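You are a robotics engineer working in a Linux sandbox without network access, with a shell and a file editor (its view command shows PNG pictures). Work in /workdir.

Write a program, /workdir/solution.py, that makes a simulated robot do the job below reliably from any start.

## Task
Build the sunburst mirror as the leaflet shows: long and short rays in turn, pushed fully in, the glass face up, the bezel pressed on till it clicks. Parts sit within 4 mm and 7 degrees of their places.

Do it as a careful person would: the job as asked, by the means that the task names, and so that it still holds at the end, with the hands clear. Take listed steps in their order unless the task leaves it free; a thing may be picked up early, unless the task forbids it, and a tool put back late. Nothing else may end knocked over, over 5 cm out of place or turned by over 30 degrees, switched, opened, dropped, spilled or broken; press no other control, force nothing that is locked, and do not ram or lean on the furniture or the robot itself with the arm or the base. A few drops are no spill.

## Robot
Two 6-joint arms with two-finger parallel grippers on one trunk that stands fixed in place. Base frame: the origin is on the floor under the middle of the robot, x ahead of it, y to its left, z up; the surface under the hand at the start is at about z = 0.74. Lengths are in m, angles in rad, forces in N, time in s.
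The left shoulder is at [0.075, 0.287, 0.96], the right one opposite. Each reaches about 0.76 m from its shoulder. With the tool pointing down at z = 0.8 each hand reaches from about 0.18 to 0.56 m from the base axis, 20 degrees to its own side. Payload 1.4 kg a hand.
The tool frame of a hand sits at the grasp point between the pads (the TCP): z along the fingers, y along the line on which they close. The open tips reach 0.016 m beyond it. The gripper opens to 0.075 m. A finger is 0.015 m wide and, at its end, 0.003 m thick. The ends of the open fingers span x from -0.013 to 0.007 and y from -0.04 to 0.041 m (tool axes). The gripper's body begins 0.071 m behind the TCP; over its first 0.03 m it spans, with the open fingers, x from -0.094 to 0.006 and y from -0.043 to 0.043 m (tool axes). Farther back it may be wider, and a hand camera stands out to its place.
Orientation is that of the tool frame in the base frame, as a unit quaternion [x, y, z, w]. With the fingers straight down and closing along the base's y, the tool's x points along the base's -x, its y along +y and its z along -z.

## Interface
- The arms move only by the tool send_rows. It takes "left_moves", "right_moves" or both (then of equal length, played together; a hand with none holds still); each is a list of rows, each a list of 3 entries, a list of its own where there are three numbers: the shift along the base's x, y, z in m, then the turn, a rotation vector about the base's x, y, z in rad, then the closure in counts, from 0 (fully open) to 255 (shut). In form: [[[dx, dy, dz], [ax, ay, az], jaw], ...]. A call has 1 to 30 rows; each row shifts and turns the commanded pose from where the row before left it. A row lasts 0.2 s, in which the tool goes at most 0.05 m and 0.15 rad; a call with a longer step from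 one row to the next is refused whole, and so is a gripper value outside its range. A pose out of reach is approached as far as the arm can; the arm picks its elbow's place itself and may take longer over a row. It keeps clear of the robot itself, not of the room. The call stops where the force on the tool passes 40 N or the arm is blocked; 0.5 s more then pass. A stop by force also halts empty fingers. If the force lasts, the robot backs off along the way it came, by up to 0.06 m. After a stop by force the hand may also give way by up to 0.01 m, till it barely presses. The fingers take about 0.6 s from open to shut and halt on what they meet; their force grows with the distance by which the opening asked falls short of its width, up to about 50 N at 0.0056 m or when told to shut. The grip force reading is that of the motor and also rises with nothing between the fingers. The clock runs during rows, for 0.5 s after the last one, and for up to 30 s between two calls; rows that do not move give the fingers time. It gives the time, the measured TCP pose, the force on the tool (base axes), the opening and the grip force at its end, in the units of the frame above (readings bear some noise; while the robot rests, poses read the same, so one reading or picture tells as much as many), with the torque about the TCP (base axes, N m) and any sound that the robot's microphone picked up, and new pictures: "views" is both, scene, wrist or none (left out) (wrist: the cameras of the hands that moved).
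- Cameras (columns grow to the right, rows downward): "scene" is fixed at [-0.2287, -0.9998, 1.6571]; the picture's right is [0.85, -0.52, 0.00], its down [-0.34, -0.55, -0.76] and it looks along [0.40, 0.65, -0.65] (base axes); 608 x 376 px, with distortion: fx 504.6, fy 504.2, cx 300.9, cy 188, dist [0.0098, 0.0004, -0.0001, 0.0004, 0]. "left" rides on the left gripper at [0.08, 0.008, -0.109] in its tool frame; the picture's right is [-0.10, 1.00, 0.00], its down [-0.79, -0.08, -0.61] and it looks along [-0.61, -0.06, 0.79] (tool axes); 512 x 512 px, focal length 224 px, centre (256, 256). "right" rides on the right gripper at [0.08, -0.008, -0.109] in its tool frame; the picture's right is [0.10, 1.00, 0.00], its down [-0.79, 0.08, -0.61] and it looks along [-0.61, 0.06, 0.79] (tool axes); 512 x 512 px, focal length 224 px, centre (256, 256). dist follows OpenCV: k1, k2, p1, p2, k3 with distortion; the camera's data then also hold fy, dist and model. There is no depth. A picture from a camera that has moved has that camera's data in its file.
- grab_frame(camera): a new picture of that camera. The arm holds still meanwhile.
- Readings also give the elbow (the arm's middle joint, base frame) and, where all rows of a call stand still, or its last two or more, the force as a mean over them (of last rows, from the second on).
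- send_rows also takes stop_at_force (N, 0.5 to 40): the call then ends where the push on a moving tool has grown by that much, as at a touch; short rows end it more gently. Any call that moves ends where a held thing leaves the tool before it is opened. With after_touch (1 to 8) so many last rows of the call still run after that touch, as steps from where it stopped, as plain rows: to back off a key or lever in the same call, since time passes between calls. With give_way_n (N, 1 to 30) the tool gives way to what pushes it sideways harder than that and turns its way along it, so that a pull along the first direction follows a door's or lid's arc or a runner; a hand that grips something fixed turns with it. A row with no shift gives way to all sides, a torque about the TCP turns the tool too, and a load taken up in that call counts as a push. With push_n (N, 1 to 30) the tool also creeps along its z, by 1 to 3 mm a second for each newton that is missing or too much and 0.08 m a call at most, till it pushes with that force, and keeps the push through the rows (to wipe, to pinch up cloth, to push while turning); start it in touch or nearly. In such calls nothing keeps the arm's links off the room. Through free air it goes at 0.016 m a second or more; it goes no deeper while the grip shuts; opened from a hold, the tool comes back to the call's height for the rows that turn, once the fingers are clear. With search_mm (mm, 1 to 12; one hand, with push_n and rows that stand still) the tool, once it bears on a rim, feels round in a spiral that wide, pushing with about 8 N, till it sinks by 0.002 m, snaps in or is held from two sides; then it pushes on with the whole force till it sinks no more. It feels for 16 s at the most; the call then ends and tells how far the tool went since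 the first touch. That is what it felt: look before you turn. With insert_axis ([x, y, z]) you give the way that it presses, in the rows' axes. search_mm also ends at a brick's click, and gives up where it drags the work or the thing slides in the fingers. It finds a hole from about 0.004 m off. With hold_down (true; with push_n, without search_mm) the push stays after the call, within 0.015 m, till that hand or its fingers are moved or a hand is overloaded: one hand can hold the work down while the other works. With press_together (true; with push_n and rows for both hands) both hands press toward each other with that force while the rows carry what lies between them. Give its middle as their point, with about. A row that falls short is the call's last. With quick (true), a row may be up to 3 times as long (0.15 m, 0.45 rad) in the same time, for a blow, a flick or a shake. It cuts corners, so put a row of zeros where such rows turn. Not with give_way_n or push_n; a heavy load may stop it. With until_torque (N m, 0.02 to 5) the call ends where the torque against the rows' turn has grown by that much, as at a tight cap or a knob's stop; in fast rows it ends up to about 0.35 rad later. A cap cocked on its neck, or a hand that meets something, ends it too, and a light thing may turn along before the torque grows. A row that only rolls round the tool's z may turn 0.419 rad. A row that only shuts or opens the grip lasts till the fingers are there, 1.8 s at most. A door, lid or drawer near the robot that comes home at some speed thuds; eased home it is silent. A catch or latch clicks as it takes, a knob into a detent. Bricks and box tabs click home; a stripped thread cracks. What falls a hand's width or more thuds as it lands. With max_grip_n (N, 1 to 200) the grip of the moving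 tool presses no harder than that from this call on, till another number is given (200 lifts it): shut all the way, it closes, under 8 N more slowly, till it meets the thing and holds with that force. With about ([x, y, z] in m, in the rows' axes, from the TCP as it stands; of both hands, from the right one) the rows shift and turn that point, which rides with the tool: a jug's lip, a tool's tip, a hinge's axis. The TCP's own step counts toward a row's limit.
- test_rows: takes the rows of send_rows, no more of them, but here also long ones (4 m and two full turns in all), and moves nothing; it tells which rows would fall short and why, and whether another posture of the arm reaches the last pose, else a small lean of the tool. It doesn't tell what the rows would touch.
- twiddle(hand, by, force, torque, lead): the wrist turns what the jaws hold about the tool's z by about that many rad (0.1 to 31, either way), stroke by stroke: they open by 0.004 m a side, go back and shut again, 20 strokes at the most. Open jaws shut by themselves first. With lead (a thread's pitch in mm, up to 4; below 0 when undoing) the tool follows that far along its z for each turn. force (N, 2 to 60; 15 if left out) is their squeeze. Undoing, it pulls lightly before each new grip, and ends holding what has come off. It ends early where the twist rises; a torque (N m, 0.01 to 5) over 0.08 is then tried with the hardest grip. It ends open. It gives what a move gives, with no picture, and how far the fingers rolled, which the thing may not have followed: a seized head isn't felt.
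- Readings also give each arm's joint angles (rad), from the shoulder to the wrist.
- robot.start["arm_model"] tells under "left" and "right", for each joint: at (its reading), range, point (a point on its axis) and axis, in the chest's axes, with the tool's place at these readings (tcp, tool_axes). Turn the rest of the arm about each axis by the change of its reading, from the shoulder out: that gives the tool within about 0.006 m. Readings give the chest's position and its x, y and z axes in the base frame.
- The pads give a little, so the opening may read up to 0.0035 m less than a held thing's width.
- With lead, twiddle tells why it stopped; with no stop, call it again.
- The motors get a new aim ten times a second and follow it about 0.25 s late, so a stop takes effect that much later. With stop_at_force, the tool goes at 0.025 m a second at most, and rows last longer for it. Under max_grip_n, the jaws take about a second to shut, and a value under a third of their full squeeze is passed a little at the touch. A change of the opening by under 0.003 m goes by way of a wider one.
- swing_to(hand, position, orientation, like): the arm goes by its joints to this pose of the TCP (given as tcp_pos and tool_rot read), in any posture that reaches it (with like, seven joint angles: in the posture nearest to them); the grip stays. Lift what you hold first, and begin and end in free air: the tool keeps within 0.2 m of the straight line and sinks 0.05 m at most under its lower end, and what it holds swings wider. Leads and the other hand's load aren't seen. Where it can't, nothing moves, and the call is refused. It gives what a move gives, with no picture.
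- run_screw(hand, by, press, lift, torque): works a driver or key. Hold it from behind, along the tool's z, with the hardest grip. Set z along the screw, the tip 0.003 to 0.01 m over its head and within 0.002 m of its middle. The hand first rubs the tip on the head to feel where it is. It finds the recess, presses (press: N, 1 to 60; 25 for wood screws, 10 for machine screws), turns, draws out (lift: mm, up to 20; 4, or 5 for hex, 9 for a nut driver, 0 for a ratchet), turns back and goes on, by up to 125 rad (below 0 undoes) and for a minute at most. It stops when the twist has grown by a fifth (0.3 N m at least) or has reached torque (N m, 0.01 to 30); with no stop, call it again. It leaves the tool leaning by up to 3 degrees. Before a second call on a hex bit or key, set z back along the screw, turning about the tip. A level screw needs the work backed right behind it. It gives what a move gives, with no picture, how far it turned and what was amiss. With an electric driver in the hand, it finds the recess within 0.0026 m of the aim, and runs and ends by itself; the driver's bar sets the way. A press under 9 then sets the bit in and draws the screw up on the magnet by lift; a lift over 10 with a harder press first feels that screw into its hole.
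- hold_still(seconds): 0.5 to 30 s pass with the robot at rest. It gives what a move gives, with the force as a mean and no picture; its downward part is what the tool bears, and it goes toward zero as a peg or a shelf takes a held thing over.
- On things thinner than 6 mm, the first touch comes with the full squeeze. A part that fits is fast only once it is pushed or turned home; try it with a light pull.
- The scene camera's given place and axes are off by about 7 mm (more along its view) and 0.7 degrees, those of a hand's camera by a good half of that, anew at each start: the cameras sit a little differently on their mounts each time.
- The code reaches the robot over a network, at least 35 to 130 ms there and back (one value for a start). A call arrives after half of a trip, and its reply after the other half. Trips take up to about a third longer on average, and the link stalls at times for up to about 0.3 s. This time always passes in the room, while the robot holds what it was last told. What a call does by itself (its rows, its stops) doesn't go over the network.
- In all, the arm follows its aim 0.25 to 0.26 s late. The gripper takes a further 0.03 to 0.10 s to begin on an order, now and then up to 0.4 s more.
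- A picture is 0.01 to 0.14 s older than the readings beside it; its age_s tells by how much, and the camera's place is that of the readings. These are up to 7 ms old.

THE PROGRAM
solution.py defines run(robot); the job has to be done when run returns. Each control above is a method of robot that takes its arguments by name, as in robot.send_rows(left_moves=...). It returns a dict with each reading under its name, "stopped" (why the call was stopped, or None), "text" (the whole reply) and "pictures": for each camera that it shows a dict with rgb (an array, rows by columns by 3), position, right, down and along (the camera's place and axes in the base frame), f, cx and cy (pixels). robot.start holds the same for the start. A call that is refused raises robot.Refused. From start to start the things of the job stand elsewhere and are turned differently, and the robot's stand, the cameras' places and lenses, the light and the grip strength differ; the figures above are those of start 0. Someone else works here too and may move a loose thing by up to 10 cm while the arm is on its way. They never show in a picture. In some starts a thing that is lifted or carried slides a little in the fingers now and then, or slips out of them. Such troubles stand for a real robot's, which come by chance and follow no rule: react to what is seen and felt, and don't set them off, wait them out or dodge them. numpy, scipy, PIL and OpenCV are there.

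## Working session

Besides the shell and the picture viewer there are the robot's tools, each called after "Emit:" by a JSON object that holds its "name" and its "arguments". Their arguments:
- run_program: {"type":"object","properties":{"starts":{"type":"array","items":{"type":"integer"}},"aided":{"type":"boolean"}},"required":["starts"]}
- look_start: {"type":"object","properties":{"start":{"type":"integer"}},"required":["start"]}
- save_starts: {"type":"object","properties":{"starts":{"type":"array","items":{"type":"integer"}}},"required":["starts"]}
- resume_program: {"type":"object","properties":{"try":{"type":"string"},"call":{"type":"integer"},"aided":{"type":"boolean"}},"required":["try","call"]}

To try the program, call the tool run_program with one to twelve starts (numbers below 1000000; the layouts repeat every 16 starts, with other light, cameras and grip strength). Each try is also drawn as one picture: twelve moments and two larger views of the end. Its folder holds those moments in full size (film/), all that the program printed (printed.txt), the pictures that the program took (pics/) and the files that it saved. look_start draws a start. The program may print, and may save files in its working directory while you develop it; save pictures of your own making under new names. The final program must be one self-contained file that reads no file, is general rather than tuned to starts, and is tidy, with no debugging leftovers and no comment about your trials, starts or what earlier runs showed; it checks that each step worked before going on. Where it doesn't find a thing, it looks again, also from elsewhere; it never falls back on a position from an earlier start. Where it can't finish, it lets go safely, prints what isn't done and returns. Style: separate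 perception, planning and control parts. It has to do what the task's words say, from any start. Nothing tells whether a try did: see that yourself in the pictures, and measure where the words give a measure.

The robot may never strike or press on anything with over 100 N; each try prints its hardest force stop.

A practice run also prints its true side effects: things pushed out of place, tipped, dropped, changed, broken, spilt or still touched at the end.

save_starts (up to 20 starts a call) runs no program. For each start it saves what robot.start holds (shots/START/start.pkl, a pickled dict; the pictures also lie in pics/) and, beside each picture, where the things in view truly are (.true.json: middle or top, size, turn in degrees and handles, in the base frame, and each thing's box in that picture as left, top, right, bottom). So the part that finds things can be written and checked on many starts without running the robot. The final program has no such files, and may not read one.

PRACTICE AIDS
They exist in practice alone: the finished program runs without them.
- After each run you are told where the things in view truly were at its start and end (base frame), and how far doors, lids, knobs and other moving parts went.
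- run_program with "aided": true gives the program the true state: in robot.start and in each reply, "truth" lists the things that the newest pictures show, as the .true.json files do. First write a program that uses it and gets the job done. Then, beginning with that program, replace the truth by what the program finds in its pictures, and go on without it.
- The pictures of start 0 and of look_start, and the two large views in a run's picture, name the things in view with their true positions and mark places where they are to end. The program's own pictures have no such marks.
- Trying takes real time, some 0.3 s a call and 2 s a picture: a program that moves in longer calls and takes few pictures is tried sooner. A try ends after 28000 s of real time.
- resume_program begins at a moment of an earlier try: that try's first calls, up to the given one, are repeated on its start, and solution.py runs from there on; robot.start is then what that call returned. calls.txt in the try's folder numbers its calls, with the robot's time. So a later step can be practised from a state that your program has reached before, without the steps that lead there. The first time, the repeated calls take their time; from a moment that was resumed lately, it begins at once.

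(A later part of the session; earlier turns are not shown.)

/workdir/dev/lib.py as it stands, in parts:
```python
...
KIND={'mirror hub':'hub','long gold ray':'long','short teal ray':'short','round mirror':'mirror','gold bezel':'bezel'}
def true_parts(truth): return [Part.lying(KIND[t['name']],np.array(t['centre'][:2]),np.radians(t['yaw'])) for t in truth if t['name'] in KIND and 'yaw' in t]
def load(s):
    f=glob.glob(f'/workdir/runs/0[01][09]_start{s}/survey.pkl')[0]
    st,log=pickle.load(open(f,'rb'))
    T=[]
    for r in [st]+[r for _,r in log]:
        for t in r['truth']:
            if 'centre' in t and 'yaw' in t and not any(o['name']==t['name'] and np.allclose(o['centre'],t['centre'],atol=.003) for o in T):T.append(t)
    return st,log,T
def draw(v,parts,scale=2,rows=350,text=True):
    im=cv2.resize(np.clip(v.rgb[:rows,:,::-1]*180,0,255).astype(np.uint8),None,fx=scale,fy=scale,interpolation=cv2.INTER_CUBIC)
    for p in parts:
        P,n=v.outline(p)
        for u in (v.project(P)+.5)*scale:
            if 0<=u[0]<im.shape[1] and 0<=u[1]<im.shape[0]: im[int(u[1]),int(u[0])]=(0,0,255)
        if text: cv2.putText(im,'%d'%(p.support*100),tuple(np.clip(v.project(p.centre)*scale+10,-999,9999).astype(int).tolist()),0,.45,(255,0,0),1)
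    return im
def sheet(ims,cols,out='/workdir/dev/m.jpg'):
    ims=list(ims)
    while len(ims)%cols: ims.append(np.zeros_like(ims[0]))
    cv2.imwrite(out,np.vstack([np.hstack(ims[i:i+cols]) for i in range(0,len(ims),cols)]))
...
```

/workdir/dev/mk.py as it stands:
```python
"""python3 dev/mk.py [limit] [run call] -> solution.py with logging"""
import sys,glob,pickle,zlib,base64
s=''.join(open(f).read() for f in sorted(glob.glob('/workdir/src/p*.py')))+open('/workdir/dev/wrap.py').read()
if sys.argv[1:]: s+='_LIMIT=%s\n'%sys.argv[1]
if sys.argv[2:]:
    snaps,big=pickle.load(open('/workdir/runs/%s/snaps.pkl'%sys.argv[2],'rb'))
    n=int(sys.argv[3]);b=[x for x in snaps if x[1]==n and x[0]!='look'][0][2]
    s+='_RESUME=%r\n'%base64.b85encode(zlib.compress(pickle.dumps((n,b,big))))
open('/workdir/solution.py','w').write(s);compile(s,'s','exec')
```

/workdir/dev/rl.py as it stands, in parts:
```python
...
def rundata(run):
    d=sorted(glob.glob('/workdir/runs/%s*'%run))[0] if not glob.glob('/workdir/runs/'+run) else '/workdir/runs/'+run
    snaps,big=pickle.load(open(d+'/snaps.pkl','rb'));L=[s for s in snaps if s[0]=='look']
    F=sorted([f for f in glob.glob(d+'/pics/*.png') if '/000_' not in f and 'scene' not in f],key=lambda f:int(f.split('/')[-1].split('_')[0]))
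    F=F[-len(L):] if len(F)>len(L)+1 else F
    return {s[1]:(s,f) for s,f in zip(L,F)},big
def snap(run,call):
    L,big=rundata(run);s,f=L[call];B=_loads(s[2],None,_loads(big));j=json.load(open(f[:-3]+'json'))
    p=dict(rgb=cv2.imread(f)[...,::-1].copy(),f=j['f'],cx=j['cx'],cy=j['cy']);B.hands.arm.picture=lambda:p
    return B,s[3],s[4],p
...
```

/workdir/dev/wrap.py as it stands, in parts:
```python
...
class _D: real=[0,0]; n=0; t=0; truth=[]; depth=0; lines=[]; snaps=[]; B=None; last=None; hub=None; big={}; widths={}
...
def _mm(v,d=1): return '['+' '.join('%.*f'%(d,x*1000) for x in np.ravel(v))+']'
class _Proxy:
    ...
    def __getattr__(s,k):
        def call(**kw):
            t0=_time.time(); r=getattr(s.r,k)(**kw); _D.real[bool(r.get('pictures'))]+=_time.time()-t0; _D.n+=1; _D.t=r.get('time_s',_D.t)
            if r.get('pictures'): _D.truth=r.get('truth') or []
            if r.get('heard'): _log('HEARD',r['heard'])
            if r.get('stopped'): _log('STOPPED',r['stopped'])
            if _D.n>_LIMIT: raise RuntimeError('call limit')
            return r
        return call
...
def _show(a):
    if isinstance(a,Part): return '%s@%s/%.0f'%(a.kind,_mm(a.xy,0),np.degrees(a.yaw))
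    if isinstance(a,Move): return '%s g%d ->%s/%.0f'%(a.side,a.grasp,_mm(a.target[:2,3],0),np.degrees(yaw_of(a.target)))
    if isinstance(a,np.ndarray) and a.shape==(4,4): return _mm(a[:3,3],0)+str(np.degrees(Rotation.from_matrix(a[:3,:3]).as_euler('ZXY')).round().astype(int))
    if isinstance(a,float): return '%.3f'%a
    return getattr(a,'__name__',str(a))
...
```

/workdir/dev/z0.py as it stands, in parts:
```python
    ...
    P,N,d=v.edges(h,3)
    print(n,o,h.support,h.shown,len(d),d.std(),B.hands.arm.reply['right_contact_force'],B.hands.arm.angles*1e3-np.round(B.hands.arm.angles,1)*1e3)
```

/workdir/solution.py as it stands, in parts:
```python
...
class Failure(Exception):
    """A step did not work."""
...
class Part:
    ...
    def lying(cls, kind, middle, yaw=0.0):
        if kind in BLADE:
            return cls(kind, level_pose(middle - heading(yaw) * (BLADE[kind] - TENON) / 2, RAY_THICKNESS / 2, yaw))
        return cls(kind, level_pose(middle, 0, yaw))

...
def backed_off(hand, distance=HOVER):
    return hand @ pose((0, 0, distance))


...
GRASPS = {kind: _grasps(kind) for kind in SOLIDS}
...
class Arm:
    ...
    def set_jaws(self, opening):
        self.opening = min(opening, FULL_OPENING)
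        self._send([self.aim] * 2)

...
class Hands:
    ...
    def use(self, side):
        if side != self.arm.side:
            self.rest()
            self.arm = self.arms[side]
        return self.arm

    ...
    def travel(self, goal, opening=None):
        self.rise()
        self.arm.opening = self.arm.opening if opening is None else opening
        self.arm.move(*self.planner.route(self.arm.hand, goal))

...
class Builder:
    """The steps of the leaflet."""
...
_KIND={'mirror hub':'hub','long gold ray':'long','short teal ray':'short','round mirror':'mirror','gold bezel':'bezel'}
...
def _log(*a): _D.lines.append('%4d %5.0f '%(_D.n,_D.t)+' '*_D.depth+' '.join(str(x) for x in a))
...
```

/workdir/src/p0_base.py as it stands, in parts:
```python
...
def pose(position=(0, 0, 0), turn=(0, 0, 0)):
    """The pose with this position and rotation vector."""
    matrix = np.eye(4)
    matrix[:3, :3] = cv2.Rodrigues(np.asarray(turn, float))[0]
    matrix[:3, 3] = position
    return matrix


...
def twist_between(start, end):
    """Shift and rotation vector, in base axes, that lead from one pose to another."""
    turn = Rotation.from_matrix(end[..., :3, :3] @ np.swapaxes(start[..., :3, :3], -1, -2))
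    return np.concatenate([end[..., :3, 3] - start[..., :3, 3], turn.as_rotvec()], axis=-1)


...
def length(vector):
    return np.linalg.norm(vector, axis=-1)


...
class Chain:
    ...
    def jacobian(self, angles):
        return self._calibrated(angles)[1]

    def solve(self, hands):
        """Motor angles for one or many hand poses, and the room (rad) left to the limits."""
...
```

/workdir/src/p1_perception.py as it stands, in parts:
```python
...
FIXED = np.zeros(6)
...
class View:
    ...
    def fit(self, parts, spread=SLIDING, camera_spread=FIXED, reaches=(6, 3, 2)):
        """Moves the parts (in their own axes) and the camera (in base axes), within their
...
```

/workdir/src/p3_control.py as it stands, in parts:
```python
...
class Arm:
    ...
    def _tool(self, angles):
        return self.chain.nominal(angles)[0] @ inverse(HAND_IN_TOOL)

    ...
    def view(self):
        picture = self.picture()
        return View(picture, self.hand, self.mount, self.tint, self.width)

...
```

```bash
cd /workdir; grep -v "search\|reach\|rest\|take\| = \|set_down\|carry_over" $(ls -d runs/* | tail -1)/log.txt | sed 's/  */ /g; s/ w[0-9.]* n[0-9]*//'
```

```text
 30 0 fit_rays
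 30 0 fit_ray long
 30 0 park short@[484 -70]/-42
 33 82 look r z58.1 off(3.0 0.0 -0.2) hubmove[-1.5 -1.0]/-1.1 err[-4 -5]/-1.2
 34 84 trim x0 [0.8 1.4 1.8] [0.2 -0.1 -0.1]
 39 94 look r z48.5 off(0.6 0.1 -0.2) hubmove[-1.0 0.9]/0.0 err[-5 -4]/-1.2 sup0.82 slid[0.3 0.7 -0.0] heldz51.9/T51 tilt1
 42 99 park short@[333 -113]/-82
 45 105 look r z58.0 off(0.4 -0.6 0.1) hubmove[3.7 -0.6]/0.4 err[-1 -5]/-0.8
 46 107 trim x0 [0.5 0.5 -0.8] [-0.3 0.1 0.0]
 51 116 look r z53.7 off(2.7 0.1 0.3) sup0.89 slid[-1.6 -3.4 -0.1] heldz56.6/T54 tilt1
 54 121 park long@[288 79]/-91
 58 133 look l z57.1 off(-0.8 -0.0 -0.1) hubmove[-2.1 0.8]/0.3 err[-4 -4]/-0.4
 59 135 trim x0 [1.9 -0.4 0.3] [0.3 -0.1 -0.3]
 61 138 FAILURE the long ray is not in the fingers as it should be w=0.0
 61 138 recover
 61 138 let_go
 65 145 look l z109.3 off(-1.4 -0.0 -0.0) hubmove[-0.3 0.7]/-0.0 err[-4 -3]/-0.4
 65 145 park long@[340 147]/-90
 67 148 look l z56.4 off(0.3 -0.2 -0.3) hubmove[1.3 -0.2]/0.5 err[-3 -3]/0.1
 68 150 trim x0 [1.2 -0.9 0.6] [0.2 -0.2 -0.1]
 73 159 look l z54.3 off(1.3 0.0 -0.1) sup0.96 slid[-0.3 -0.2 -0.0] heldz57.3/T55 tilt0
 76 165 present_socket long right
 76 165 slide_hub 0.487 right
 80 176 look r z72.9 off(-0.1 -0.3 -0.3) hubmove[0.5 -1.1]/-0.4 err[-2 -4]/-0.3
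 84 182 trim x3 [0.7 -5.0 -8.5] [-1.3 0.2 0.1]
 90 193 look r z53.6 off(-2.9 -0.4 -0.1) hubmove[-2.5 -1.2]/-0.0 err[-6 -6]/-0.2
 93 204 look r z57.5 off(0.2 -0.3 -0.0) hubmove[0.0 -1.7]/1.0 err[-6 -8]/0.9
 97 211 trim x3 [-1.4 2.1 -1.9] [0.3 0.2 -0.2]
 103 228 look r z53.9 off(-0.9 -0.4 -0.5) hubmove[-0.9 0.5]/-0.5 err[-7 -7]/0.4 sup0.97 slid[-2.1 -3.9 0.0] end[15.1 -1.8 38.4][-0.0 -1.1 1.6] gap36.1/T35.3 heldz50.3/T53 tilt6
 106 233 grip_level long@[425 -111]/-61
 109 238 look r z55.6 off(-2.6 -0.5 -0.4) hubmove[3.1 -1.7]/-0.4 err[-4 -9]/-0.0
 111 242 trim x1 [-0.4 -1.7 -1.7] [-0.2 0.1 0.2]
 114 246 look r z3.4 off(-0.5 -0.5 -0.7) hubmove[-0.6 0.5]/0.4 err[-4 -8]/0.3 sup0.95 slid[-1.9 -2.2 -0.2] end[10.3 -2.5 -3.0][0.2 0.6 -0.5] gap31.3/T32.1 heldz7.4/T6 tilt0
 114 246 enter_socket long@[426 -112]/-62 6 0.002
 116 248 look r z8.8 off(-1.2 -0.6 -0.7) hubmove[-0.0 0.4]/0.0 err[-4 -8]/0.4 sup0.92 slid[0.8 0.2 0.0] end[6.4 -0.1 1.4][0.1 1.5 -0.1] gap27.4/T27.7 heldz11.1/T11 tilt2
 119 253 trim x3 [-0.8 -0.4 -0.1] [-0.2 -0.1 -0.3]
 120 254 look r z9.3 off(-1.1 -0.6 -0.7) hubmove[0.0 0.1]/0.0 err[-4 -8]/0.4 sup0.93 slid[0.1 0.0 0.0] end[3.1 0.3 1.9][0.2 1.5 0.2] gap24.1/T23.7 heldz11.6/T11 tilt2
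 120 254 trim x0 [-1.1 -0.3 -0.1] [-0.2 -0.0 -0.2]
 122 261 look r z8.7 off(-0.7 -0.7 -0.7) hubmove[1.8 0.1]/-0.3 err[-3 -8]/0.1 sup0.91 slid[0.1 0.1 0.0] end[-9.8 -0.1 0.2][0.4 -0.1 1.6] gap11.2/T11.2 heldz11.3/T11 tilt0
 122 261 push_home long@[421 -92]/-60 6
 124 265 look r z8.5 off(-2.3 -0.7 -0.7) hubmove[-1.2 1.1]/0.3 err[-4 -7]/0.3 sup0.95 slid[-1.7 -0.1 -0.0] end[-22.3 0.3 0.2][-0.3 0.1 -0.4] gap-1.3/T-0.5 heldz11.1/T11 tilt1
 125 266 fit_ray long
 125 266 present_socket long right
 125 266 slide_hub 1.041 right
 128 273 look r z76.7 off(-0.9 -0.3 -0.3) hubmove[-2.3 -0.3]/-0.2 err[-6 -7]/0.2
 130 277 trim x1 [0.8 0.9 0.1] [0.0 -0.0 -0.1]
 136 288 look r z55.1 off(-2.8 -0.1 -0.2) hubmove[-0.6 0.4]/-0.0 err[-6 -6]/-0.4
 138 296 look r z50.5 off(-0.8 -0.1 -0.1) hubmove[13.0 2.6]/2.0 err[7 -4]/1.6
 138 296 FAILURE the long ray is not where it was w=30.2
 138 296 recover
 138 296 let_go
 139 297 look r z55.9 off(0.4 -0.1 -0.1) hubmove[-4.4 -1.4]/-1.3 err[2 -5]/0.3
 139 297 fit_ray long
 139 297 present_socket long left
 142 305 look l z49.5 off(0.8 0.1 -0.3)
 143 307 trim x0 [0.6 1.0 2.7] [0.0 -0.1 0.4]
 148 319 look l z51.1 off(-0.9 0.4 -0.1) hubmove[-8.4 2.6]/-0.7 err[-6 -3]/-0.4 sup0.98 slid[-1.3 -2.4 0.1] end[14.2 -8.4 43.5][0.3 -0.0 1.0] gap35.2/T33.6 heldz54.5/T57 tilt1
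 151 324 grip_level long@[439 115]/58
 153 326 look l z2.5 off(0.5 0.3 -0.1) hubmove[-0.3 0.2]/-0.1 err[-6 -3]/-0.6 sup0.95 slid[-1.5 0.6 -0.2] end[10.9 0.6 -3.1][-0.1 1.6 -0.6] gap31.8/T31.4 heldz6.5/T6 tilt1
 153 326 enter_socket long@[438 113]/57 8 0.002
 155 329 look l z5.5 off(0.2 0.4 -0.1) hubmove[0.5 -0.1]/-0.0 err[-6 -3]/-0.6 sup0.95 slid[0.6 -0.1 0.0] end[6.9 2.9 -1.2][0.7 1.3 0.6] gap27.9/T27.1 heldz8.7/T9 tilt1
 156 330 trim x1 [-0.4 -0.2 0.5] [-0.5 -1.4 -1.8]
 157 331 look l z6.9 off(0.2 0.4 -0.1) hubmove[-0.3 0.0]/-0.0 err[-6 -3]/-0.6 sup0.91 slid[-0.9 -0.0 -0.0] end[1.6 -0.2 1.3][0.5 2.8 1.8] gap22.6/T22.3 heldz9.9/T10 tilt3
 160 336 trim x3 [-1.8 -0.0 0.5] [-0.3 -0.7 -0.7]
 161 337 look l z7.7 off(0.6 0.4 -0.2) hubmove[-0.5 0.2]/-0.1 err[-7 -2]/-0.6 sup0.95 slid[0.6 -0.0 -0.0] end[4.2 -0.5 1.6][0.3 2.1 0.7] gap25.1/T24.2 heldz10.8/T11 tilt2
 164 342 trim x3 [-1.3 -0.2 0.1] [-0.3 -0.7 -0.1]
 166 349 look l z7.0 off(0.8 0.4 -0.2) hubmove[-0.1 -0.8]/-0.2 err[-7 -3]/-0.8 sup0.91 slid[-0.5 -0.0 0.0] end[-6.9 -0.1 0.0][0.3 0.7 -0.9] gap14.1/T13.9 heldz10.4/T10 tilt1
 166 349 push_home long@[429 97]/56 8
 168 352 look l z7.5 off(-0.0 0.4 -0.2) hubmove[-0.1 -0.2]/0.1 err[-7 -2]/-0.7 sup0.96 slid[-1.4 0.1 0.0] end[-22.8 -0.3 -0.2][-0.0 -0.2 -0.0] gap-1.8/T-0.5 heldz11.0/T11 tilt1
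 169 354 fit_ray long
 169 354 present_socket long left
 169 354 slide_hub -0.965 left
 172 361 look l z75.4 off(-0.3 -0.1 -0.2) hubmove[-0.2 0.2]/0.3 err[-7 -2]/-0.4
 173 363 trim x0 [-0.0 0.3 -0.0] [0.1 0.2 -0.4]
 179 375 look l z53.8 off(-1.0 0.1 -0.1) hubmove[-0.8 -0.3]/0.1 err[-6 -2]/-0.3
 181 380 look l z62.1 off(1.8 -0.2 -0.0)
 182 382 trim x0 [-0.6 -1.1 -1.7] [0.0 0.0 -0.2]
 187 391 look l z48.2 off(-0.4 0.2 -0.0) hubmove[0.3 0.5]/0.1 err[-6 -2]/-0.2 sup0.96 slid[-1.0 0.5 -0.2] end[10.5 -1.8 41.3][0.4 0.5 -0.2] gap31.5/T31.2 heldz51.9/T52 tilt0
 190 396 grip_level long@[429 111]/63
 192 398 look l z1.0 off(-0.6 -0.1 -0.1) hubmove[0.6 -1.2]/-0.2 err[-5 -3]/-0.4 sup0.98 slid[-0.0 -1.8 -0.1] end[11.3 -0.3 -4.7][-0.3 1.5 -0.0] gap32.3/T32.1 heldz5.0/T6 tilt1
 192 398 enter_socket long@[431 110]/63 10 0.002
 194 401 look l z6.4 off(-0.4 -0.1 -0.1) hubmove[-0.5 -0.1]/0.1 err[-6 -3]/-0.3 sup0.89 slid[-0.1 0.0 -0.0] end[6.6 -0.6 1.4][0.1 1.4 0.6] gap27.6/T27.7 heldz11.1/T11 tilt2
 195 403 trim x1 [-1.5 0.4 0.1] [-0.1 -0.2 -0.3]
 196 404 look l z6.6 off(-0.4 -0.1 -0.1) hubmove[0.0 0.1]/-0.0 err[-6 -3]/-0.4 sup0.92 slid[-1.1 0.0 -0.0] end[2.4 -0.3 1.7][0.1 1.6 0.3] gap23.3/T24.1 heldz11.3/T11 tilt2
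 196 404 trim x0 [-0.4 0.3 0.1] [-0.1 -0.2 -0.3]
 198 411 look l z6.2 off(0.4 -0.1 -0.1) hubmove[0.4 0.5]/-0.1 err[-5 -3]/-0.4 sup0.88 slid[0.0 -0.0 -0.0] end[-8.8 -0.7 0.2][-0.1 0.1 -0.4] gap12.2/T13.4 heldz11.1/T11 tilt1
 198 411 push_home long@[422 92]/62 10
 200 414 look l z6.1 off(-0.9 -0.1 -0.1) hubmove[0.6 -1.5]/-0.7 err[-6 -3]/-0.2 sup0.96 slid[-1.9 -0.0 0.0] end[-23.0 -0.4 0.0][-0.5 -0.1 1.0] gap-2.0/T0.8 heldz11.1/T11 tilt1
 201 416 fit_ray long
 201 416 present_socket long left
 201 416 slide_hub -1.044 left
 204 423 look l z75.0 off(0.2 -0.2 -0.3) hubmove[-1.3 1.5]/0.2 err[-7 -2]/0.1
 205 425 trim x0 [-0.5 -0.6 2.4] [-0.1 0.0 -0.0]
 211 437 look l z56.1 off(-0.8 0.0 -0.1) hubmove[-1.1 -0.5]/0.2 err[-6 -2]/-0.4
 214 446 look l z57.7 off(1.2 -0.0 -0.2)
 215 448 trim x0 [-0.1 -0.7 2.4] [0.0 -0.0 -0.0]
 221 462 look l z52.5 off(3.9 -0.1 -0.0) sup0.81 slid[-0.7 1.2 -0.4] heldz55.3/T51 tilt1
 221 462 FAILURE the hub has moved w=15.9
 221 462 recover
 221 462 let_go
 228 476 look l z113.9 off(0.9 -0.1 -0.1) hubmove[0.3 -0.7]/-0.1 err[-6 -3]/-0.5
 228 476 fit_ray long
 228 476 present_socket long left
 230 479 look l z53.0 off(2.5 -0.0 -0.2) hubmove[-0.4 -0.6]/0.2 err[-6 -3]/-0.3
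 231 481 trim x0 [-0.9 -1.0 -0.5] [-0.0 0.4 -0.1]
 236 491 look l z54.5 off(4.4 0.1 0.0) sup0.93 slid[0.2 -0.7 -0.2] heldz57.2/T53 tilt0
 236 491 FAILURE the hub has moved w=15.9
 236 491 recover
 236 491 let_go
 243 506 look l z112.1 off(1.5 -0.1 -0.1) hubmove[0.6 0.8]/-0.0 err[-6 -3]/-0.3
 243 506 fit_ray long
 243 506 present_socket long left
 245 508 look l z53.3 off(1.7 0.0 -0.2) hubmove[0.1 0.3]/0.1 err[-6 -2]/-0.1
 246 510 trim x0 [0.3 0.3 1.7] [0.2 -0.2 0.3]
 251 521 look l z52.7 off(4.8 -0.0 -0.0) sup0.88 slid[-0.6 0.4 -0.4] heldz57.7/T53 tilt0
 251 521 FAILURE the hub has moved w=15.9
 251 521 recover
 251 521 let_go
 258 536 look l z111.5 off(1.3 -0.1 -0.1) hubmove[-0.9 -0.6]/-0.3 err[-6 -3]/-0.5
 258 536 fit_ray long
 258 536 present_socket long left
 260 539 look l z59.8 off(2.0 -0.0 -0.2) hubmove[0.3 -0.5]/0.2 err[-6 -3]/-0.2
 261 541 trim x0 [1.0 -0.1 -0.8] [-0.1 0.2 0.0]
 266 551 look l z54.1 off(5.2 0.1 0.0) sup0.81 slid[-0.4 -0.4 -0.3] heldz57.9/T53 tilt0
 266 551 FAILURE the hub has moved w=15.9
 266 551 recover
 266 551 let_go
 273 567 look l z114.3 off(1.3 -0.1 -0.1) hubmove[0.0 0.8]/-0.1 err[-6 -3]/-0.3
 273 567 fit_ray long
 273 567 present_socket long left
 275 570 look l z57.4 off(1.8 -0.0 -0.2) hubmove[0.5 -0.6]/-0.0 err[-6 -3]/-0.3
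 276 571 trim x0 [-0.2 0.1 -1.2] [-0.1 -0.0 0.0]
 281 582 look l z52.6 off(4.4 -0.0 -0.0) sup0.86 slid[-0.1 1.0 -0.4] heldz57.6/T53 tilt0
 281 582 FAILURE the hub has moved w=15.9
 281 582 recover
 281 582 let_go
 288 597 look l z111.2 off(1.5 -0.0 -0.1) hubmove[-0.5 0.3]/-0.1 err[-6 -3]/-0.4
 288 597 fit_ray long
 288 597 present_socket long left
 290 600 look l z54.5 off(2.2 -0.1 -0.2) hubmove[-0.4 -0.2]/0.2 err[-7 -3]/-0.2
 291 602 trim x0 [-0.3 -0.1 1.7] [-0.0 0.2 0.1]
 296 613 look l z50.1 off(3.2 -0.0 0.0) sup0.82 slid[-1.1 0.4 -0.3] heldz54.3/T51 tilt1
 296 613 FAILURE the hub has moved w=15.9
 296 613 recover
 296 613 let_go
 303 628 look l z111.8 off(0.8 -0.1 -0.1) hubmove[0.1 0.3]/-0.3 err[-6 -3]/-0.5
 303 628 fit_ray long
 303 628 present_socket long left
 305 631 look l z53.0 off(2.6 -0.0 -0.2) hubmove[-0.1 -0.3]/0.2 err[-7 -3]/-0.3
 306 633 trim x0 [2.3 -0.1 0.7] [-0.2 0.3 -0.1]
 311 644 look l z54.0 off(4.4 0.1 0.0) sup0.89 slid[-2.2 0.6 -0.1] heldz57.5/T54 tilt0
 311 644 FAILURE the hub has moved w=15.9
 311 644 let_go
```

```bash
cd /workdir/dev; python3 rl.py 027 3 1.25 0,0,512,350 138 138m 139 221 221m 211 && echo ok
```

```text
ok
```

View /workdir/dev/m.jpg

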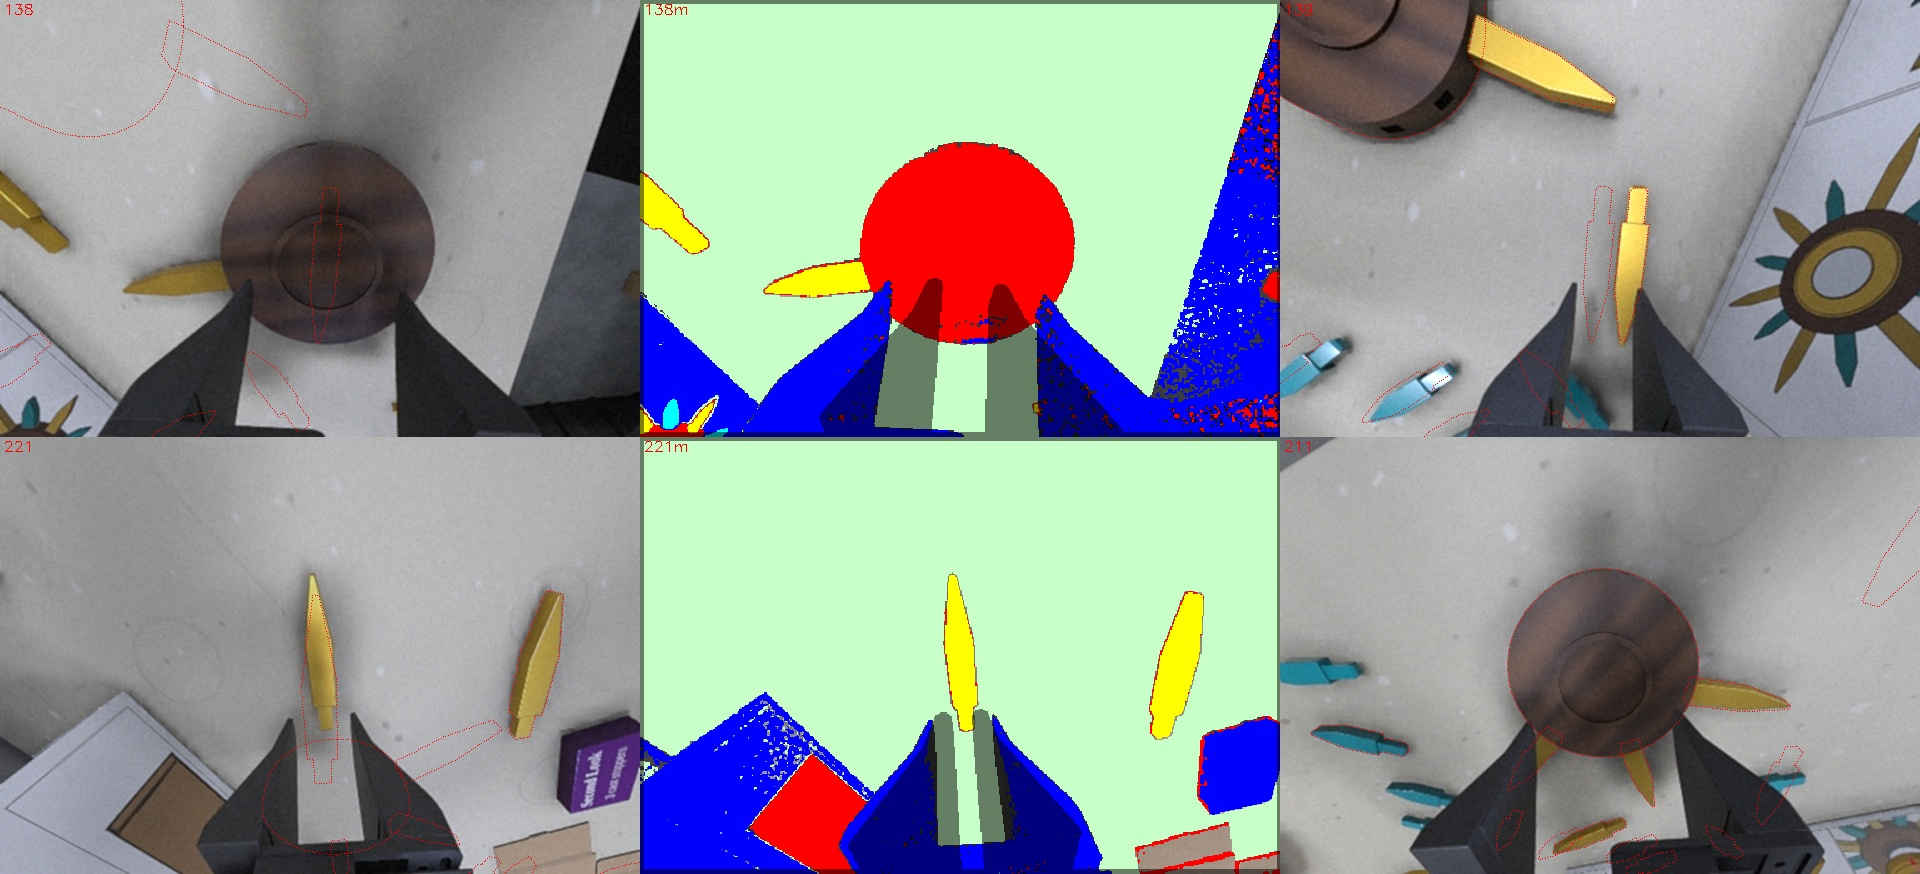

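```bash
cd /workdir/dev; ls ../runs/027_start2/pics/*.png | head -5; python3 - <<'EOF'
s=open('rl.py').read()
s=s.replace("    F=F[-len(L):] if len(F)>len(L)+1 else F\n","    F=F[-len(L):] if len(F)>len(L) and 'limit' not in open(d+'/printed.txt').read() or len(F)>len(L)+1 else F\n")
open('rl.py','w').write(s)
s=open('wrap.py').read()
s=s.replace("            if _D.n>_LIMIT: raise RuntimeError('call limit')\n","").replace("        def call(**kw):\n","        def call(**kw):\n            if _D.n>_LIMIT: raise RuntimeError('call limit')\n")
open('wrap.py','w').write(s)
s=open('rl.py').read()
s=s.replace("F=F[-len(L):] if len(F)>len(L) and 'limit' not in open(d+'/printed.txt').read() or len(F)>len(L)+1 else F","F=F[-len(L):]")
open('rl.py','w').write(s)
EOF
python3 rl.py 027 3 1.25 0,0,512,350 138 138m 221 && echo ok
```

```text
../runs/027_start2/pics/043_left.png
../runs/027_start2/pics/047_right.png
../runs/027_start2/pics/055_right.png
../runs/027_start2/pics/063_right.png
../runs/027_start2/pics/071_right.png
ok
```

View /workdir/dev/m.jpg

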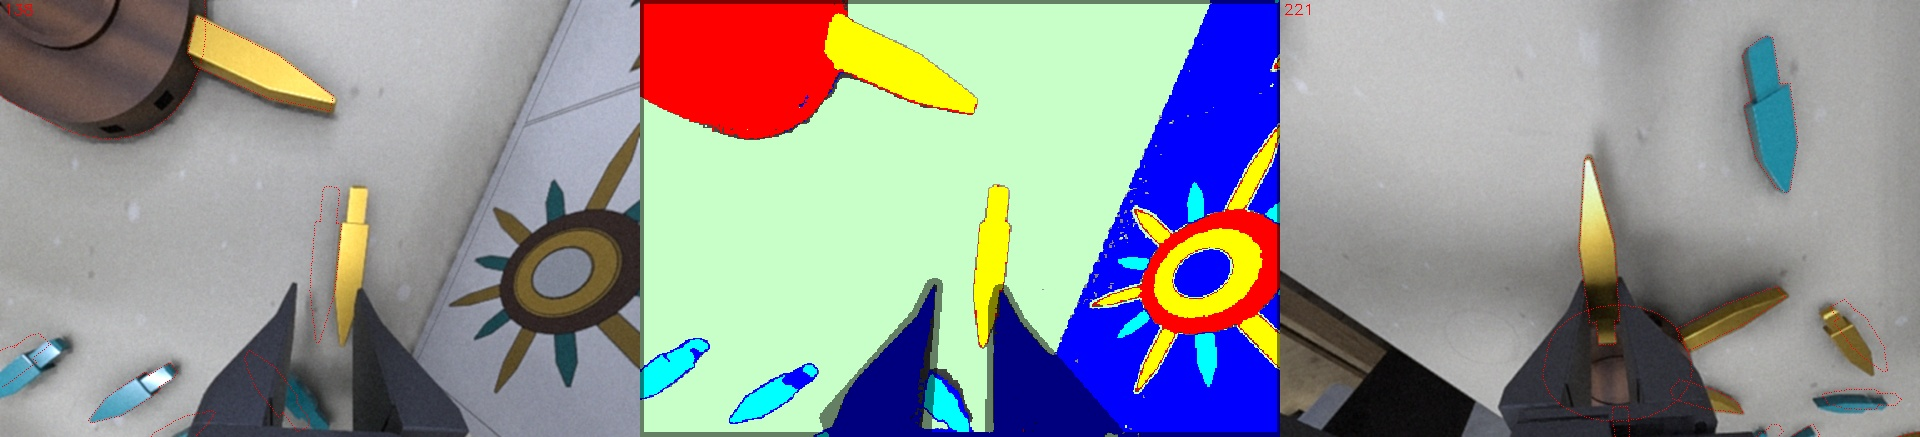

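```bash
cd /workdir/dev; cat > z2.py <<'EOF'
from rl import *
run=sys.argv[1]
for n in map(int,sys.argv[2:]):
    B,T,args,p=snap(run,n);a=B.hands.arm;a.offset*=0;v=a.view();P=true_parts(T);h0=v.hand
    v.fit(P,FIXED,np.array([.02,.02,.01,.05,.05,.05]),(24,24,16,12,8,4,2,2))
    t=twist_between(h0,v.hand);print(n,a.side,_show(h0),a.angles,_mm(t[:3]),np.degrees(t[3:]),'dq',_mm(np.linalg.solve(a.chain.jacobian(a.angles),t-np.r_[.004,.005,0,0,0,0]),0),[round(q.support,1) for q in P if q.shown>.3],a.reply[a.side+'_contact_force'])
print(_mm(a.chain.errors))
EOF
python3 z2.py 027 33 45 80 93 103 136 138 139 | sed 's/np.float64//g'; grep -A3 "^ 136" ../runs/027_start2/log.txt | head -5
```

```text
33 right [486 -72 795][-41   0   0] [0.42 1.03 0.95 1.1  1.54 1.19] [5.5 6.8 -0.0] [-0.36 -0.98  0.  ] dq [7 -8 12 -18 13 7] [(1.0), (0.6), (1.0), (0.9)] [-5.4, -3.0, 0.1]
45 right [333 -116 798][98  1  0] [ 0.72  0.48  1.94  0.69  1.53 -0.94] [4.2 7.0 -4.6] [-0.28 -0.13  0.34] dq [7 16 -2 -12 5 1] [(0.9), (0.7), (0.8), (0.9), (0.9), (0.9)] [3.4, 2.6, -2.1]
80 right [435 74 813][-60   0   0] [0.71 1.17 0.6  1.32 1.54 1.81] [2.2 4.2 -0.5] [-0.51 -0.72  0.23] dq [6 -28 55 -30 15 2] [(0.9), (0.7), (1.0), (0.4), (0.9), (0.9)] [-6.7, -5.3, -1.0]
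93 right [407 184 797][174 -10  23] [ 1.13  1.09  0.98  0.7   1.86 -1.88] [4.6 5.4 -3.5] [-0.46 -0.5   0.07] dq [2 13 -8 -2 11 -2] [(0.8), (0.9), (0.9), (0.9), (1.0), (0.9), (0.8)] [-3.8, -7.9, 0.6]
103 right [424 -108 795][-61 -11  24] [0.24 0.98 1.22 1.19 1.18 1.33] [7.8 6.0 -1.1] [-0.36 -0.59 -0.11] dq [3 7 -15 -3 7 7] [(0.8), (0.7), (0.1), (0.9), (1.0)] [-6.2, -1.6, 0.7]
136 right [371 3 798][73  0 -1] [ 0.83  0.89  1.21  0.98  1.53 -0.39] [5.9 6.2 -2.8] [-0.3  -0.95 -1.04] dq [3 7 -0 -14 16 21] [(0.8), (0.6), (0.7)] [0.0, 0.1, -2.2]
138 right [556 -94 791][-76  -1  24] [0.19 1.36 0.45 1.31 1.12 1.56] [-10.8 3.8 -9.2] [-1.73  0.69 -0.25] dq [11 -211 453 -231 27 17] [(0.7), (0.6), (1.0), (0.9), (0.9)] [-6.9, -0.8, 0.3]
139 right [560 -93 795][-76   0  24] [0.19 1.35 0.45 1.31 1.12 1.56] [-5.7 5.0 -1.3] [-1.24 -1.03 -0.24] dq [10 -250 500 -270 24 16] [(0.7), (0.5), (1.0), (0.9), (0.9)] [-8.0, -1.9, 1.3]
[-2.3 -2.0 1.6 42.8 33.3 -53.5 16.1 -1.9 8.5 6.2 -1.4 4.3]
 136   288     look r z55.1 off(-2.8 -0.1 -0.2) w75.1 n0 hubmove[-0.6 0.4]/-0.0 err[-6 -6]/-0.4
 136   288    = 4
 136   288   take long@[553 -83]/-76 right g21 ->[416 -81]/-62
 136   288    reach long@[553 -83]/-76 [18 0 -3][ 0  0 24]
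 138   296     look r z50.5 off(-0.8 -0.1 -0.1) w30.2 n1 hubmove[13.0 2.6]/2.0 err[7 -4]/1.6
```

```bash
cd /workdir/dev; cat > z3.py <<'EOF'
from rl import *
ims=[]
for n in (138,139):
    B,T,args,p=snap('027',n);a=B.hands.arm;a.offset*=0;v=a.view();P=[q for q in true_parts(T) if q.kind=='hub' or length(q.xy-B.scene.hub.xy)>.12];h0=v.hand
    print([(t['name'],t['centre'],t['yaw'],t['tilt']) for t in T if t['name'] not in KIND or 'long' in t['name']])
    v.camera=pose((-.008,.005,0))@v.camera
    v.fit(P,FIXED,np.array([.02,.02,.01,.05,.05,.05]),(12,12,8,8,4,4,2,2));t=twist_between(h0,v.hand);print(_mm(t[:3]),np.degrees(t[3:]),a.reply['right_joint angles'],a.reply['right_tcp_pos'],a.aim,a._tool(a.angles)[:3,3]*1e3)
    ims.append(draw(v,P,1.8))
sheet(ims,2)
EOF
python3 z3.py
```

```text
[('long gold ray', [0.37, 0.499, 0.746], -107.0, 0), ('long gold ray', [0.307, 0.222, 0.746], -45.0, 0), ('long gold ray', [0.469, 0.007, 0.75], -2.0, 2), ('long gold ray', [0.489, 0.422, 0.746], -114.0, 0), ('long gold ray', [0.5, 0.311, 0.746], 5.0, 0), ('long gold ray', [0.557, -0.076, 0.746], -76.0, 0), ('leaflet', [0.679, 0.08, 0.887], -90.0, 0)]
[-10.8 3.6 -8.0] [-1.09  0.8  -0.24] [0.183, 1.358, 0.0, 0.454, 1.314, 1.117, 1.56] [0.5636, -0.0928, 0.8115] [0.18 1.36 0.48 1.3  1.1  1.57] [563.45 -91.24 811.68]
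[('long gold ray', [0.37, 0.499, 0.746], -107.0, 0), ('long gold ray', [0.307, 0.222, 0.746], -45.0, 0), ('long gold ray', [0.469, 0.007, 0.75], -2.0, 2), ('long gold ray', [0.489, 0.422, 0.746], -114.0, 0), ('long gold ray', [0.5, 0.311, 0.746], 5.0, 0), ('long gold ray', [0.557, -0.076, 0.746], -76.0, 0), ('leaflet', [0.679, 0.08, 0.887], -90.0, 0)]
[-5.8 4.8 -0.1] [-0.68 -1.14 -0.27] [0.183, 1.351, 0.0, 0.447, 1.304, 1.117, 1.56] [0.568, -0.0921, 0.8166] [0.18 1.36 0.48 1.3  1.1  1.57] [566.97 -90.58 816.09]
```

View /workdir/dev/m.jpg

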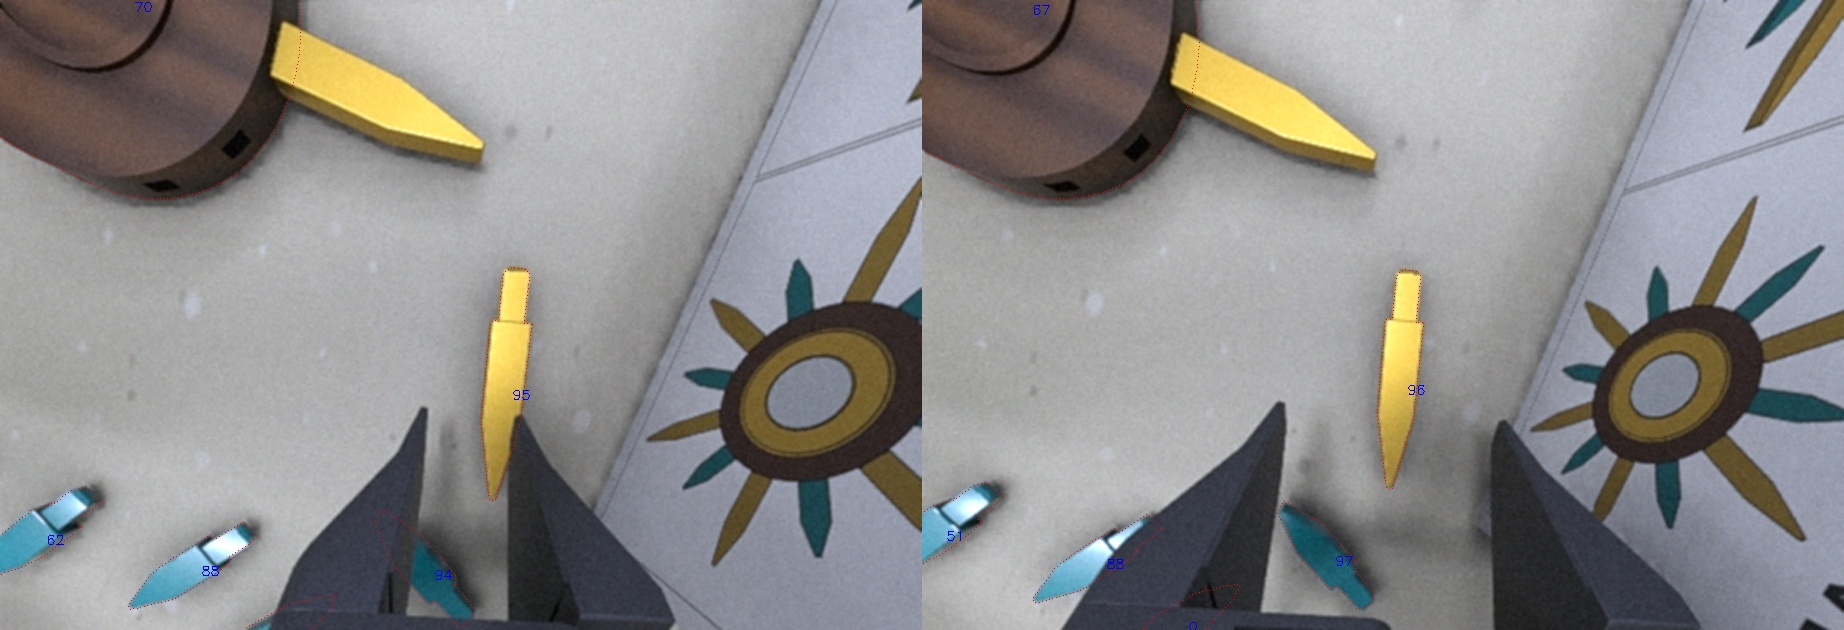

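```bash
cd /workdir; sed -n '1,2p;104,109p;134,140p' runs/027_start2/calls.txt | tr '\n' ';'; python3 dev/mk.py 400 026_start2 30; cat >> solution.py <<'EOF'
def _build(self):
    H=self.hands;a=H.use('right');ray=min(self.scene.loose,key=lambda p:length(p.xy-(.553,-.083)))
    def rep(tag):
        for i in range(3):
            a.offset*=0;v=a.view();P=[Part.lying(_KIND[t['name']],np.array(t['centre'][:2]),np.radians(t['yaw'])) for t in _D.truth if t['name'] in _KIND and 'yaw' in t];h0=v.hand
            best=None
            for dx in (.005,-.008):
                v.camera=pose((dx,.005,0))@h0@a.mount;v.fit(P,FIXED,np.array([.02,.02,.01,.05,.05,.05]),(12,12,8,8,4,4,2,2));sc=sum(p.support*p.shown for p in P)
                if best is None or sc>best[0]: best=(sc,twist_between(h0,v.hand))
            t=best[1];_log(tag,a.reply['right_joint angles'],_mm(t[:3]),np.degrees(t[3:]).round(1),a.reply['pictures']['right'].get('age_s') if 'pictures' in a.reply else '',a.reply['right_contact_force'])
    g=ray.pose@GRASPS['long'][0][21]
    for back in (.04,.02,.01,0):
        H.travel(pose((-back,-back*.3,0))@backed_off(g),.03);rep(back)
    a.set_jaws(.075);rep('open')
    raise Failure('end')
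Builder.build=_build
EOF
```

```text
1 2.6 s send_rows;2 5.6 s send_rows;104 229.5 s send_rows;105 231.6 s send_rows;106 232.8 s send_rows;107 235.0 s send_rows;108 237.4 s send_rows;109 238.2 s send_rows;134 285.3 s send_rows;135 287.3 s send_rows;136 288.1 s send_rows;137 294.7 s send_rows;138 295.5 s send_rows;139 296.8 s send_rows;140 301.3 s send_rows;
```

Emit:
{"name": "resume_program", "arguments": {"try": "026_start2", "call": 30, "aided": true}}

```text
start 2: the program ran to its end; ended at 110 s after 22 calls; force stops 0; side effects: none; picture: runs/028_start2/film.png
truly, at the start (base frame, m): mirror hub middle [0.44, 0.08, 0.752], turned -90.0 degrees; long gold ray middle [0.37, 0.499, 0.746], turned -107.0 degrees; short teal ray middle [0.309, -0.199, 0.746], turned -107.0 degrees; long gold ray middle [0.291, 0.082, 0.746], turned -93.0 degrees; short teal ray middle [0.486, -0.064, 0.746], turned -39.0 degrees; long gold ray middle [0.423, 0.196, 0.746], turned 175.0 degrees; short teal ray middle [0.337, -0.108, 0.746], turned -80.0 degrees; long gold ray middle [0.489, 0.422, 0.746], turned -114.0 degrees; short teal ray middle [0.551, -0.171, 0.746], turned 146.0 degrees; long gold ray middle [0.5, 0.311, 0.746], turned 5.0 degrees; short teal ray middle [0.534, 0.116, 0.746], turned -92.0 degrees; long gold ray middle [0.557, -0.076, 0.746], turned -76.0 degrees; short teal ray middle [0.442, -0.206, 0.746], turned -129.0 degrees; round mirror middle [0.354, 0.303, 0.747], turned 21.0 degrees; gold bezel middle [0.606, -0.332, 0.752], turned -33.0 degrees; leaflet middle [0.679, 0.08, 0.887], turned -90.0 degrees
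truly, at the end (base frame, m): mirror hub middle [0.44, 0.08, 0.752], turned -90.0 degrees; long gold ray middle [0.37, 0.499, 0.746], turned -107.0 degrees; short teal ray middle [0.309, -0.199, 0.746], turned -107.0 degrees; long gold ray middle [0.291, 0.082, 0.746], turned -93.0 degrees; short teal ray middle [0.486, -0.064, 0.746], turned -39.0 degrees; long gold ray middle [0.423, 0.196, 0.746], turned 175.0 degrees; short teal ray middle [0.337, -0.108, 0.746], turned -80.0 degrees; long gold ray middle [0.489, 0.422, 0.746], turned -114.0 degrees; long gold ray middle [0.5, 0.311, 0.746], turned 5.0 degrees; short teal ray middle [0.534, 0.116, 0.746], turned -92.0 degrees; long gold ray middle [0.557, -0.076, 0.746], turned -76.0 degrees; short teal ray middle [0.442, -0.206, 0.746], turned -129.0 degrees; round mirror middle [0.354, 0.303, 0.747], turned 21.0 degrees; gold bezel middle [0.606, -0.332, 0.752], turned -33.0 degrees; oak table top middle [0.4, -0.55, 0.796], turned -90.0 degrees; stopper pack middle [0.335, 0.61, 0.75], turned -95.0 degrees
Stopped: end.
Not done: fitting 12 of the rays; checking that the rays are fully in; laying the mirror in; pressing the bezel on.
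real [12. 18.] calls 52 failures 0
```

```bash
cd /workdir; cat $(ls -d runs/* | tail -1)/log.txt; cd dev; python3 -c "
from rl import *
L,_=rundata('027')
for n in (136,138,139): print(json.load(open(L[n][1][:-3]+'json')).get('age_s'))"
```

```text
  30     0 rest
  33    82 0.04 [0.176, 1.007, 0.0, 1.15, 0.939, 1.124, 1.602] [5.2 7.9 -0.6] [-0.2 -0.5 -0. ]  [-5.0, -0.9, 0.9]
  34    83 0.04 [0.176, 1.007, 0.0, 1.148, 0.939, 1.124, 1.602] [4.6 7.9 -1.0] [-0.2 -0.4 -0. ]  [-6.6, -1.0, 0.1]
  35    84 0.04 [0.176, 1.007, 0.0, 1.148, 0.939, 1.124, 1.602] [4.7 8.0 -1.0] [-0.2 -0.4  0. ]  [-6.4, -0.7, 0.9]
  37    87 0.02 [0.18, 1.117, 0.0, 0.92, 1.056, 1.117, 1.611] [4.9 7.0 0.2] [-0.3 -0.6 -0.1]  [-8.7, -1.2, 0.5]
  38    88 0.02 [0.18, 1.117, 0.0, 0.92, 1.056, 1.117, 1.611] [4.9 7.0 0.2] [-0.3 -0.6 -0.1]  [-8.3, -0.7, 0.8]
  39    90 0.02 [0.18, 1.117, 0.0, 0.92, 1.056, 1.117, 1.611] [4.9 7.3 0.3] [-0.3 -0.7 -0.1]  [-7.4, -0.1, 0.8]
  41    92 0.01 [0.182, 1.168, 0.0, 0.82, 1.098, 1.117, 1.62] [4.3 7.6 1.0] [-0.4 -0.9 -0. ]  [-8.3, -1.3, 0.7]
  42    94 0.01 [0.182, 1.168, 0.0, 0.82, 1.098, 1.117, 1.62] [4.3 7.7 0.9] [-0.4 -0.9 -0. ]  [-8.2, -1.8, 1.3]
  43    95 0.01 [0.183, 1.168, 0.0, 0.819, 1.098, 1.117, 1.62] [4.3 7.3 0.6] [-0.4 -0.8 -0.1]  [-8.0, -1.3, 0.9]
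  45    98 0 [0.187, 1.26, 0.0, 0.646, 1.182, 1.119, 1.618] [2.1 7.3 0.1] [-0.5 -0.7 -0. ]  [-7.6, -0.7, 0.9]
  46    99 0 [0.187, 1.262, 0.0, 0.646, 1.182, 1.119, 1.618] [2.5 7.5 0.9] [-0.5 -0.7 -0. ]  [-6.9, -1.5, -0.1]
  47   100 0 [0.187, 1.262, 0.0, 0.646, 1.182, 1.119, 1.618] [2.5 7.6 0.9] [-0.5 -0.7  0. ]  [-6.9, -1.3, 0.6]
  49   103 open [0.187, 1.267, 0.0, 0.653, 1.182, 1.119, 1.618] [1.6 7.6 0.0] [-0.5 -0.7  0. ]  [1.5, 0.3, -0.2]
  50   105 open [0.188, 1.267, 0.0, 0.653, 1.182, 1.119, 1.618] [1.7 7.2 0.0] [-0.5 -0.7 -0. ]  [0.3, 0.1, 0.3]
  51   106 open [0.188, 1.267, 0.0, 0.653, 1.182, 1.119, 1.618] [1.7 7.2 -0.0] [-0.5 -0.6 -0. ]  [0.1, -0.1, 0.4]
  51   106 let_go
  51   106 rest
0.12
0.102
0.116
```

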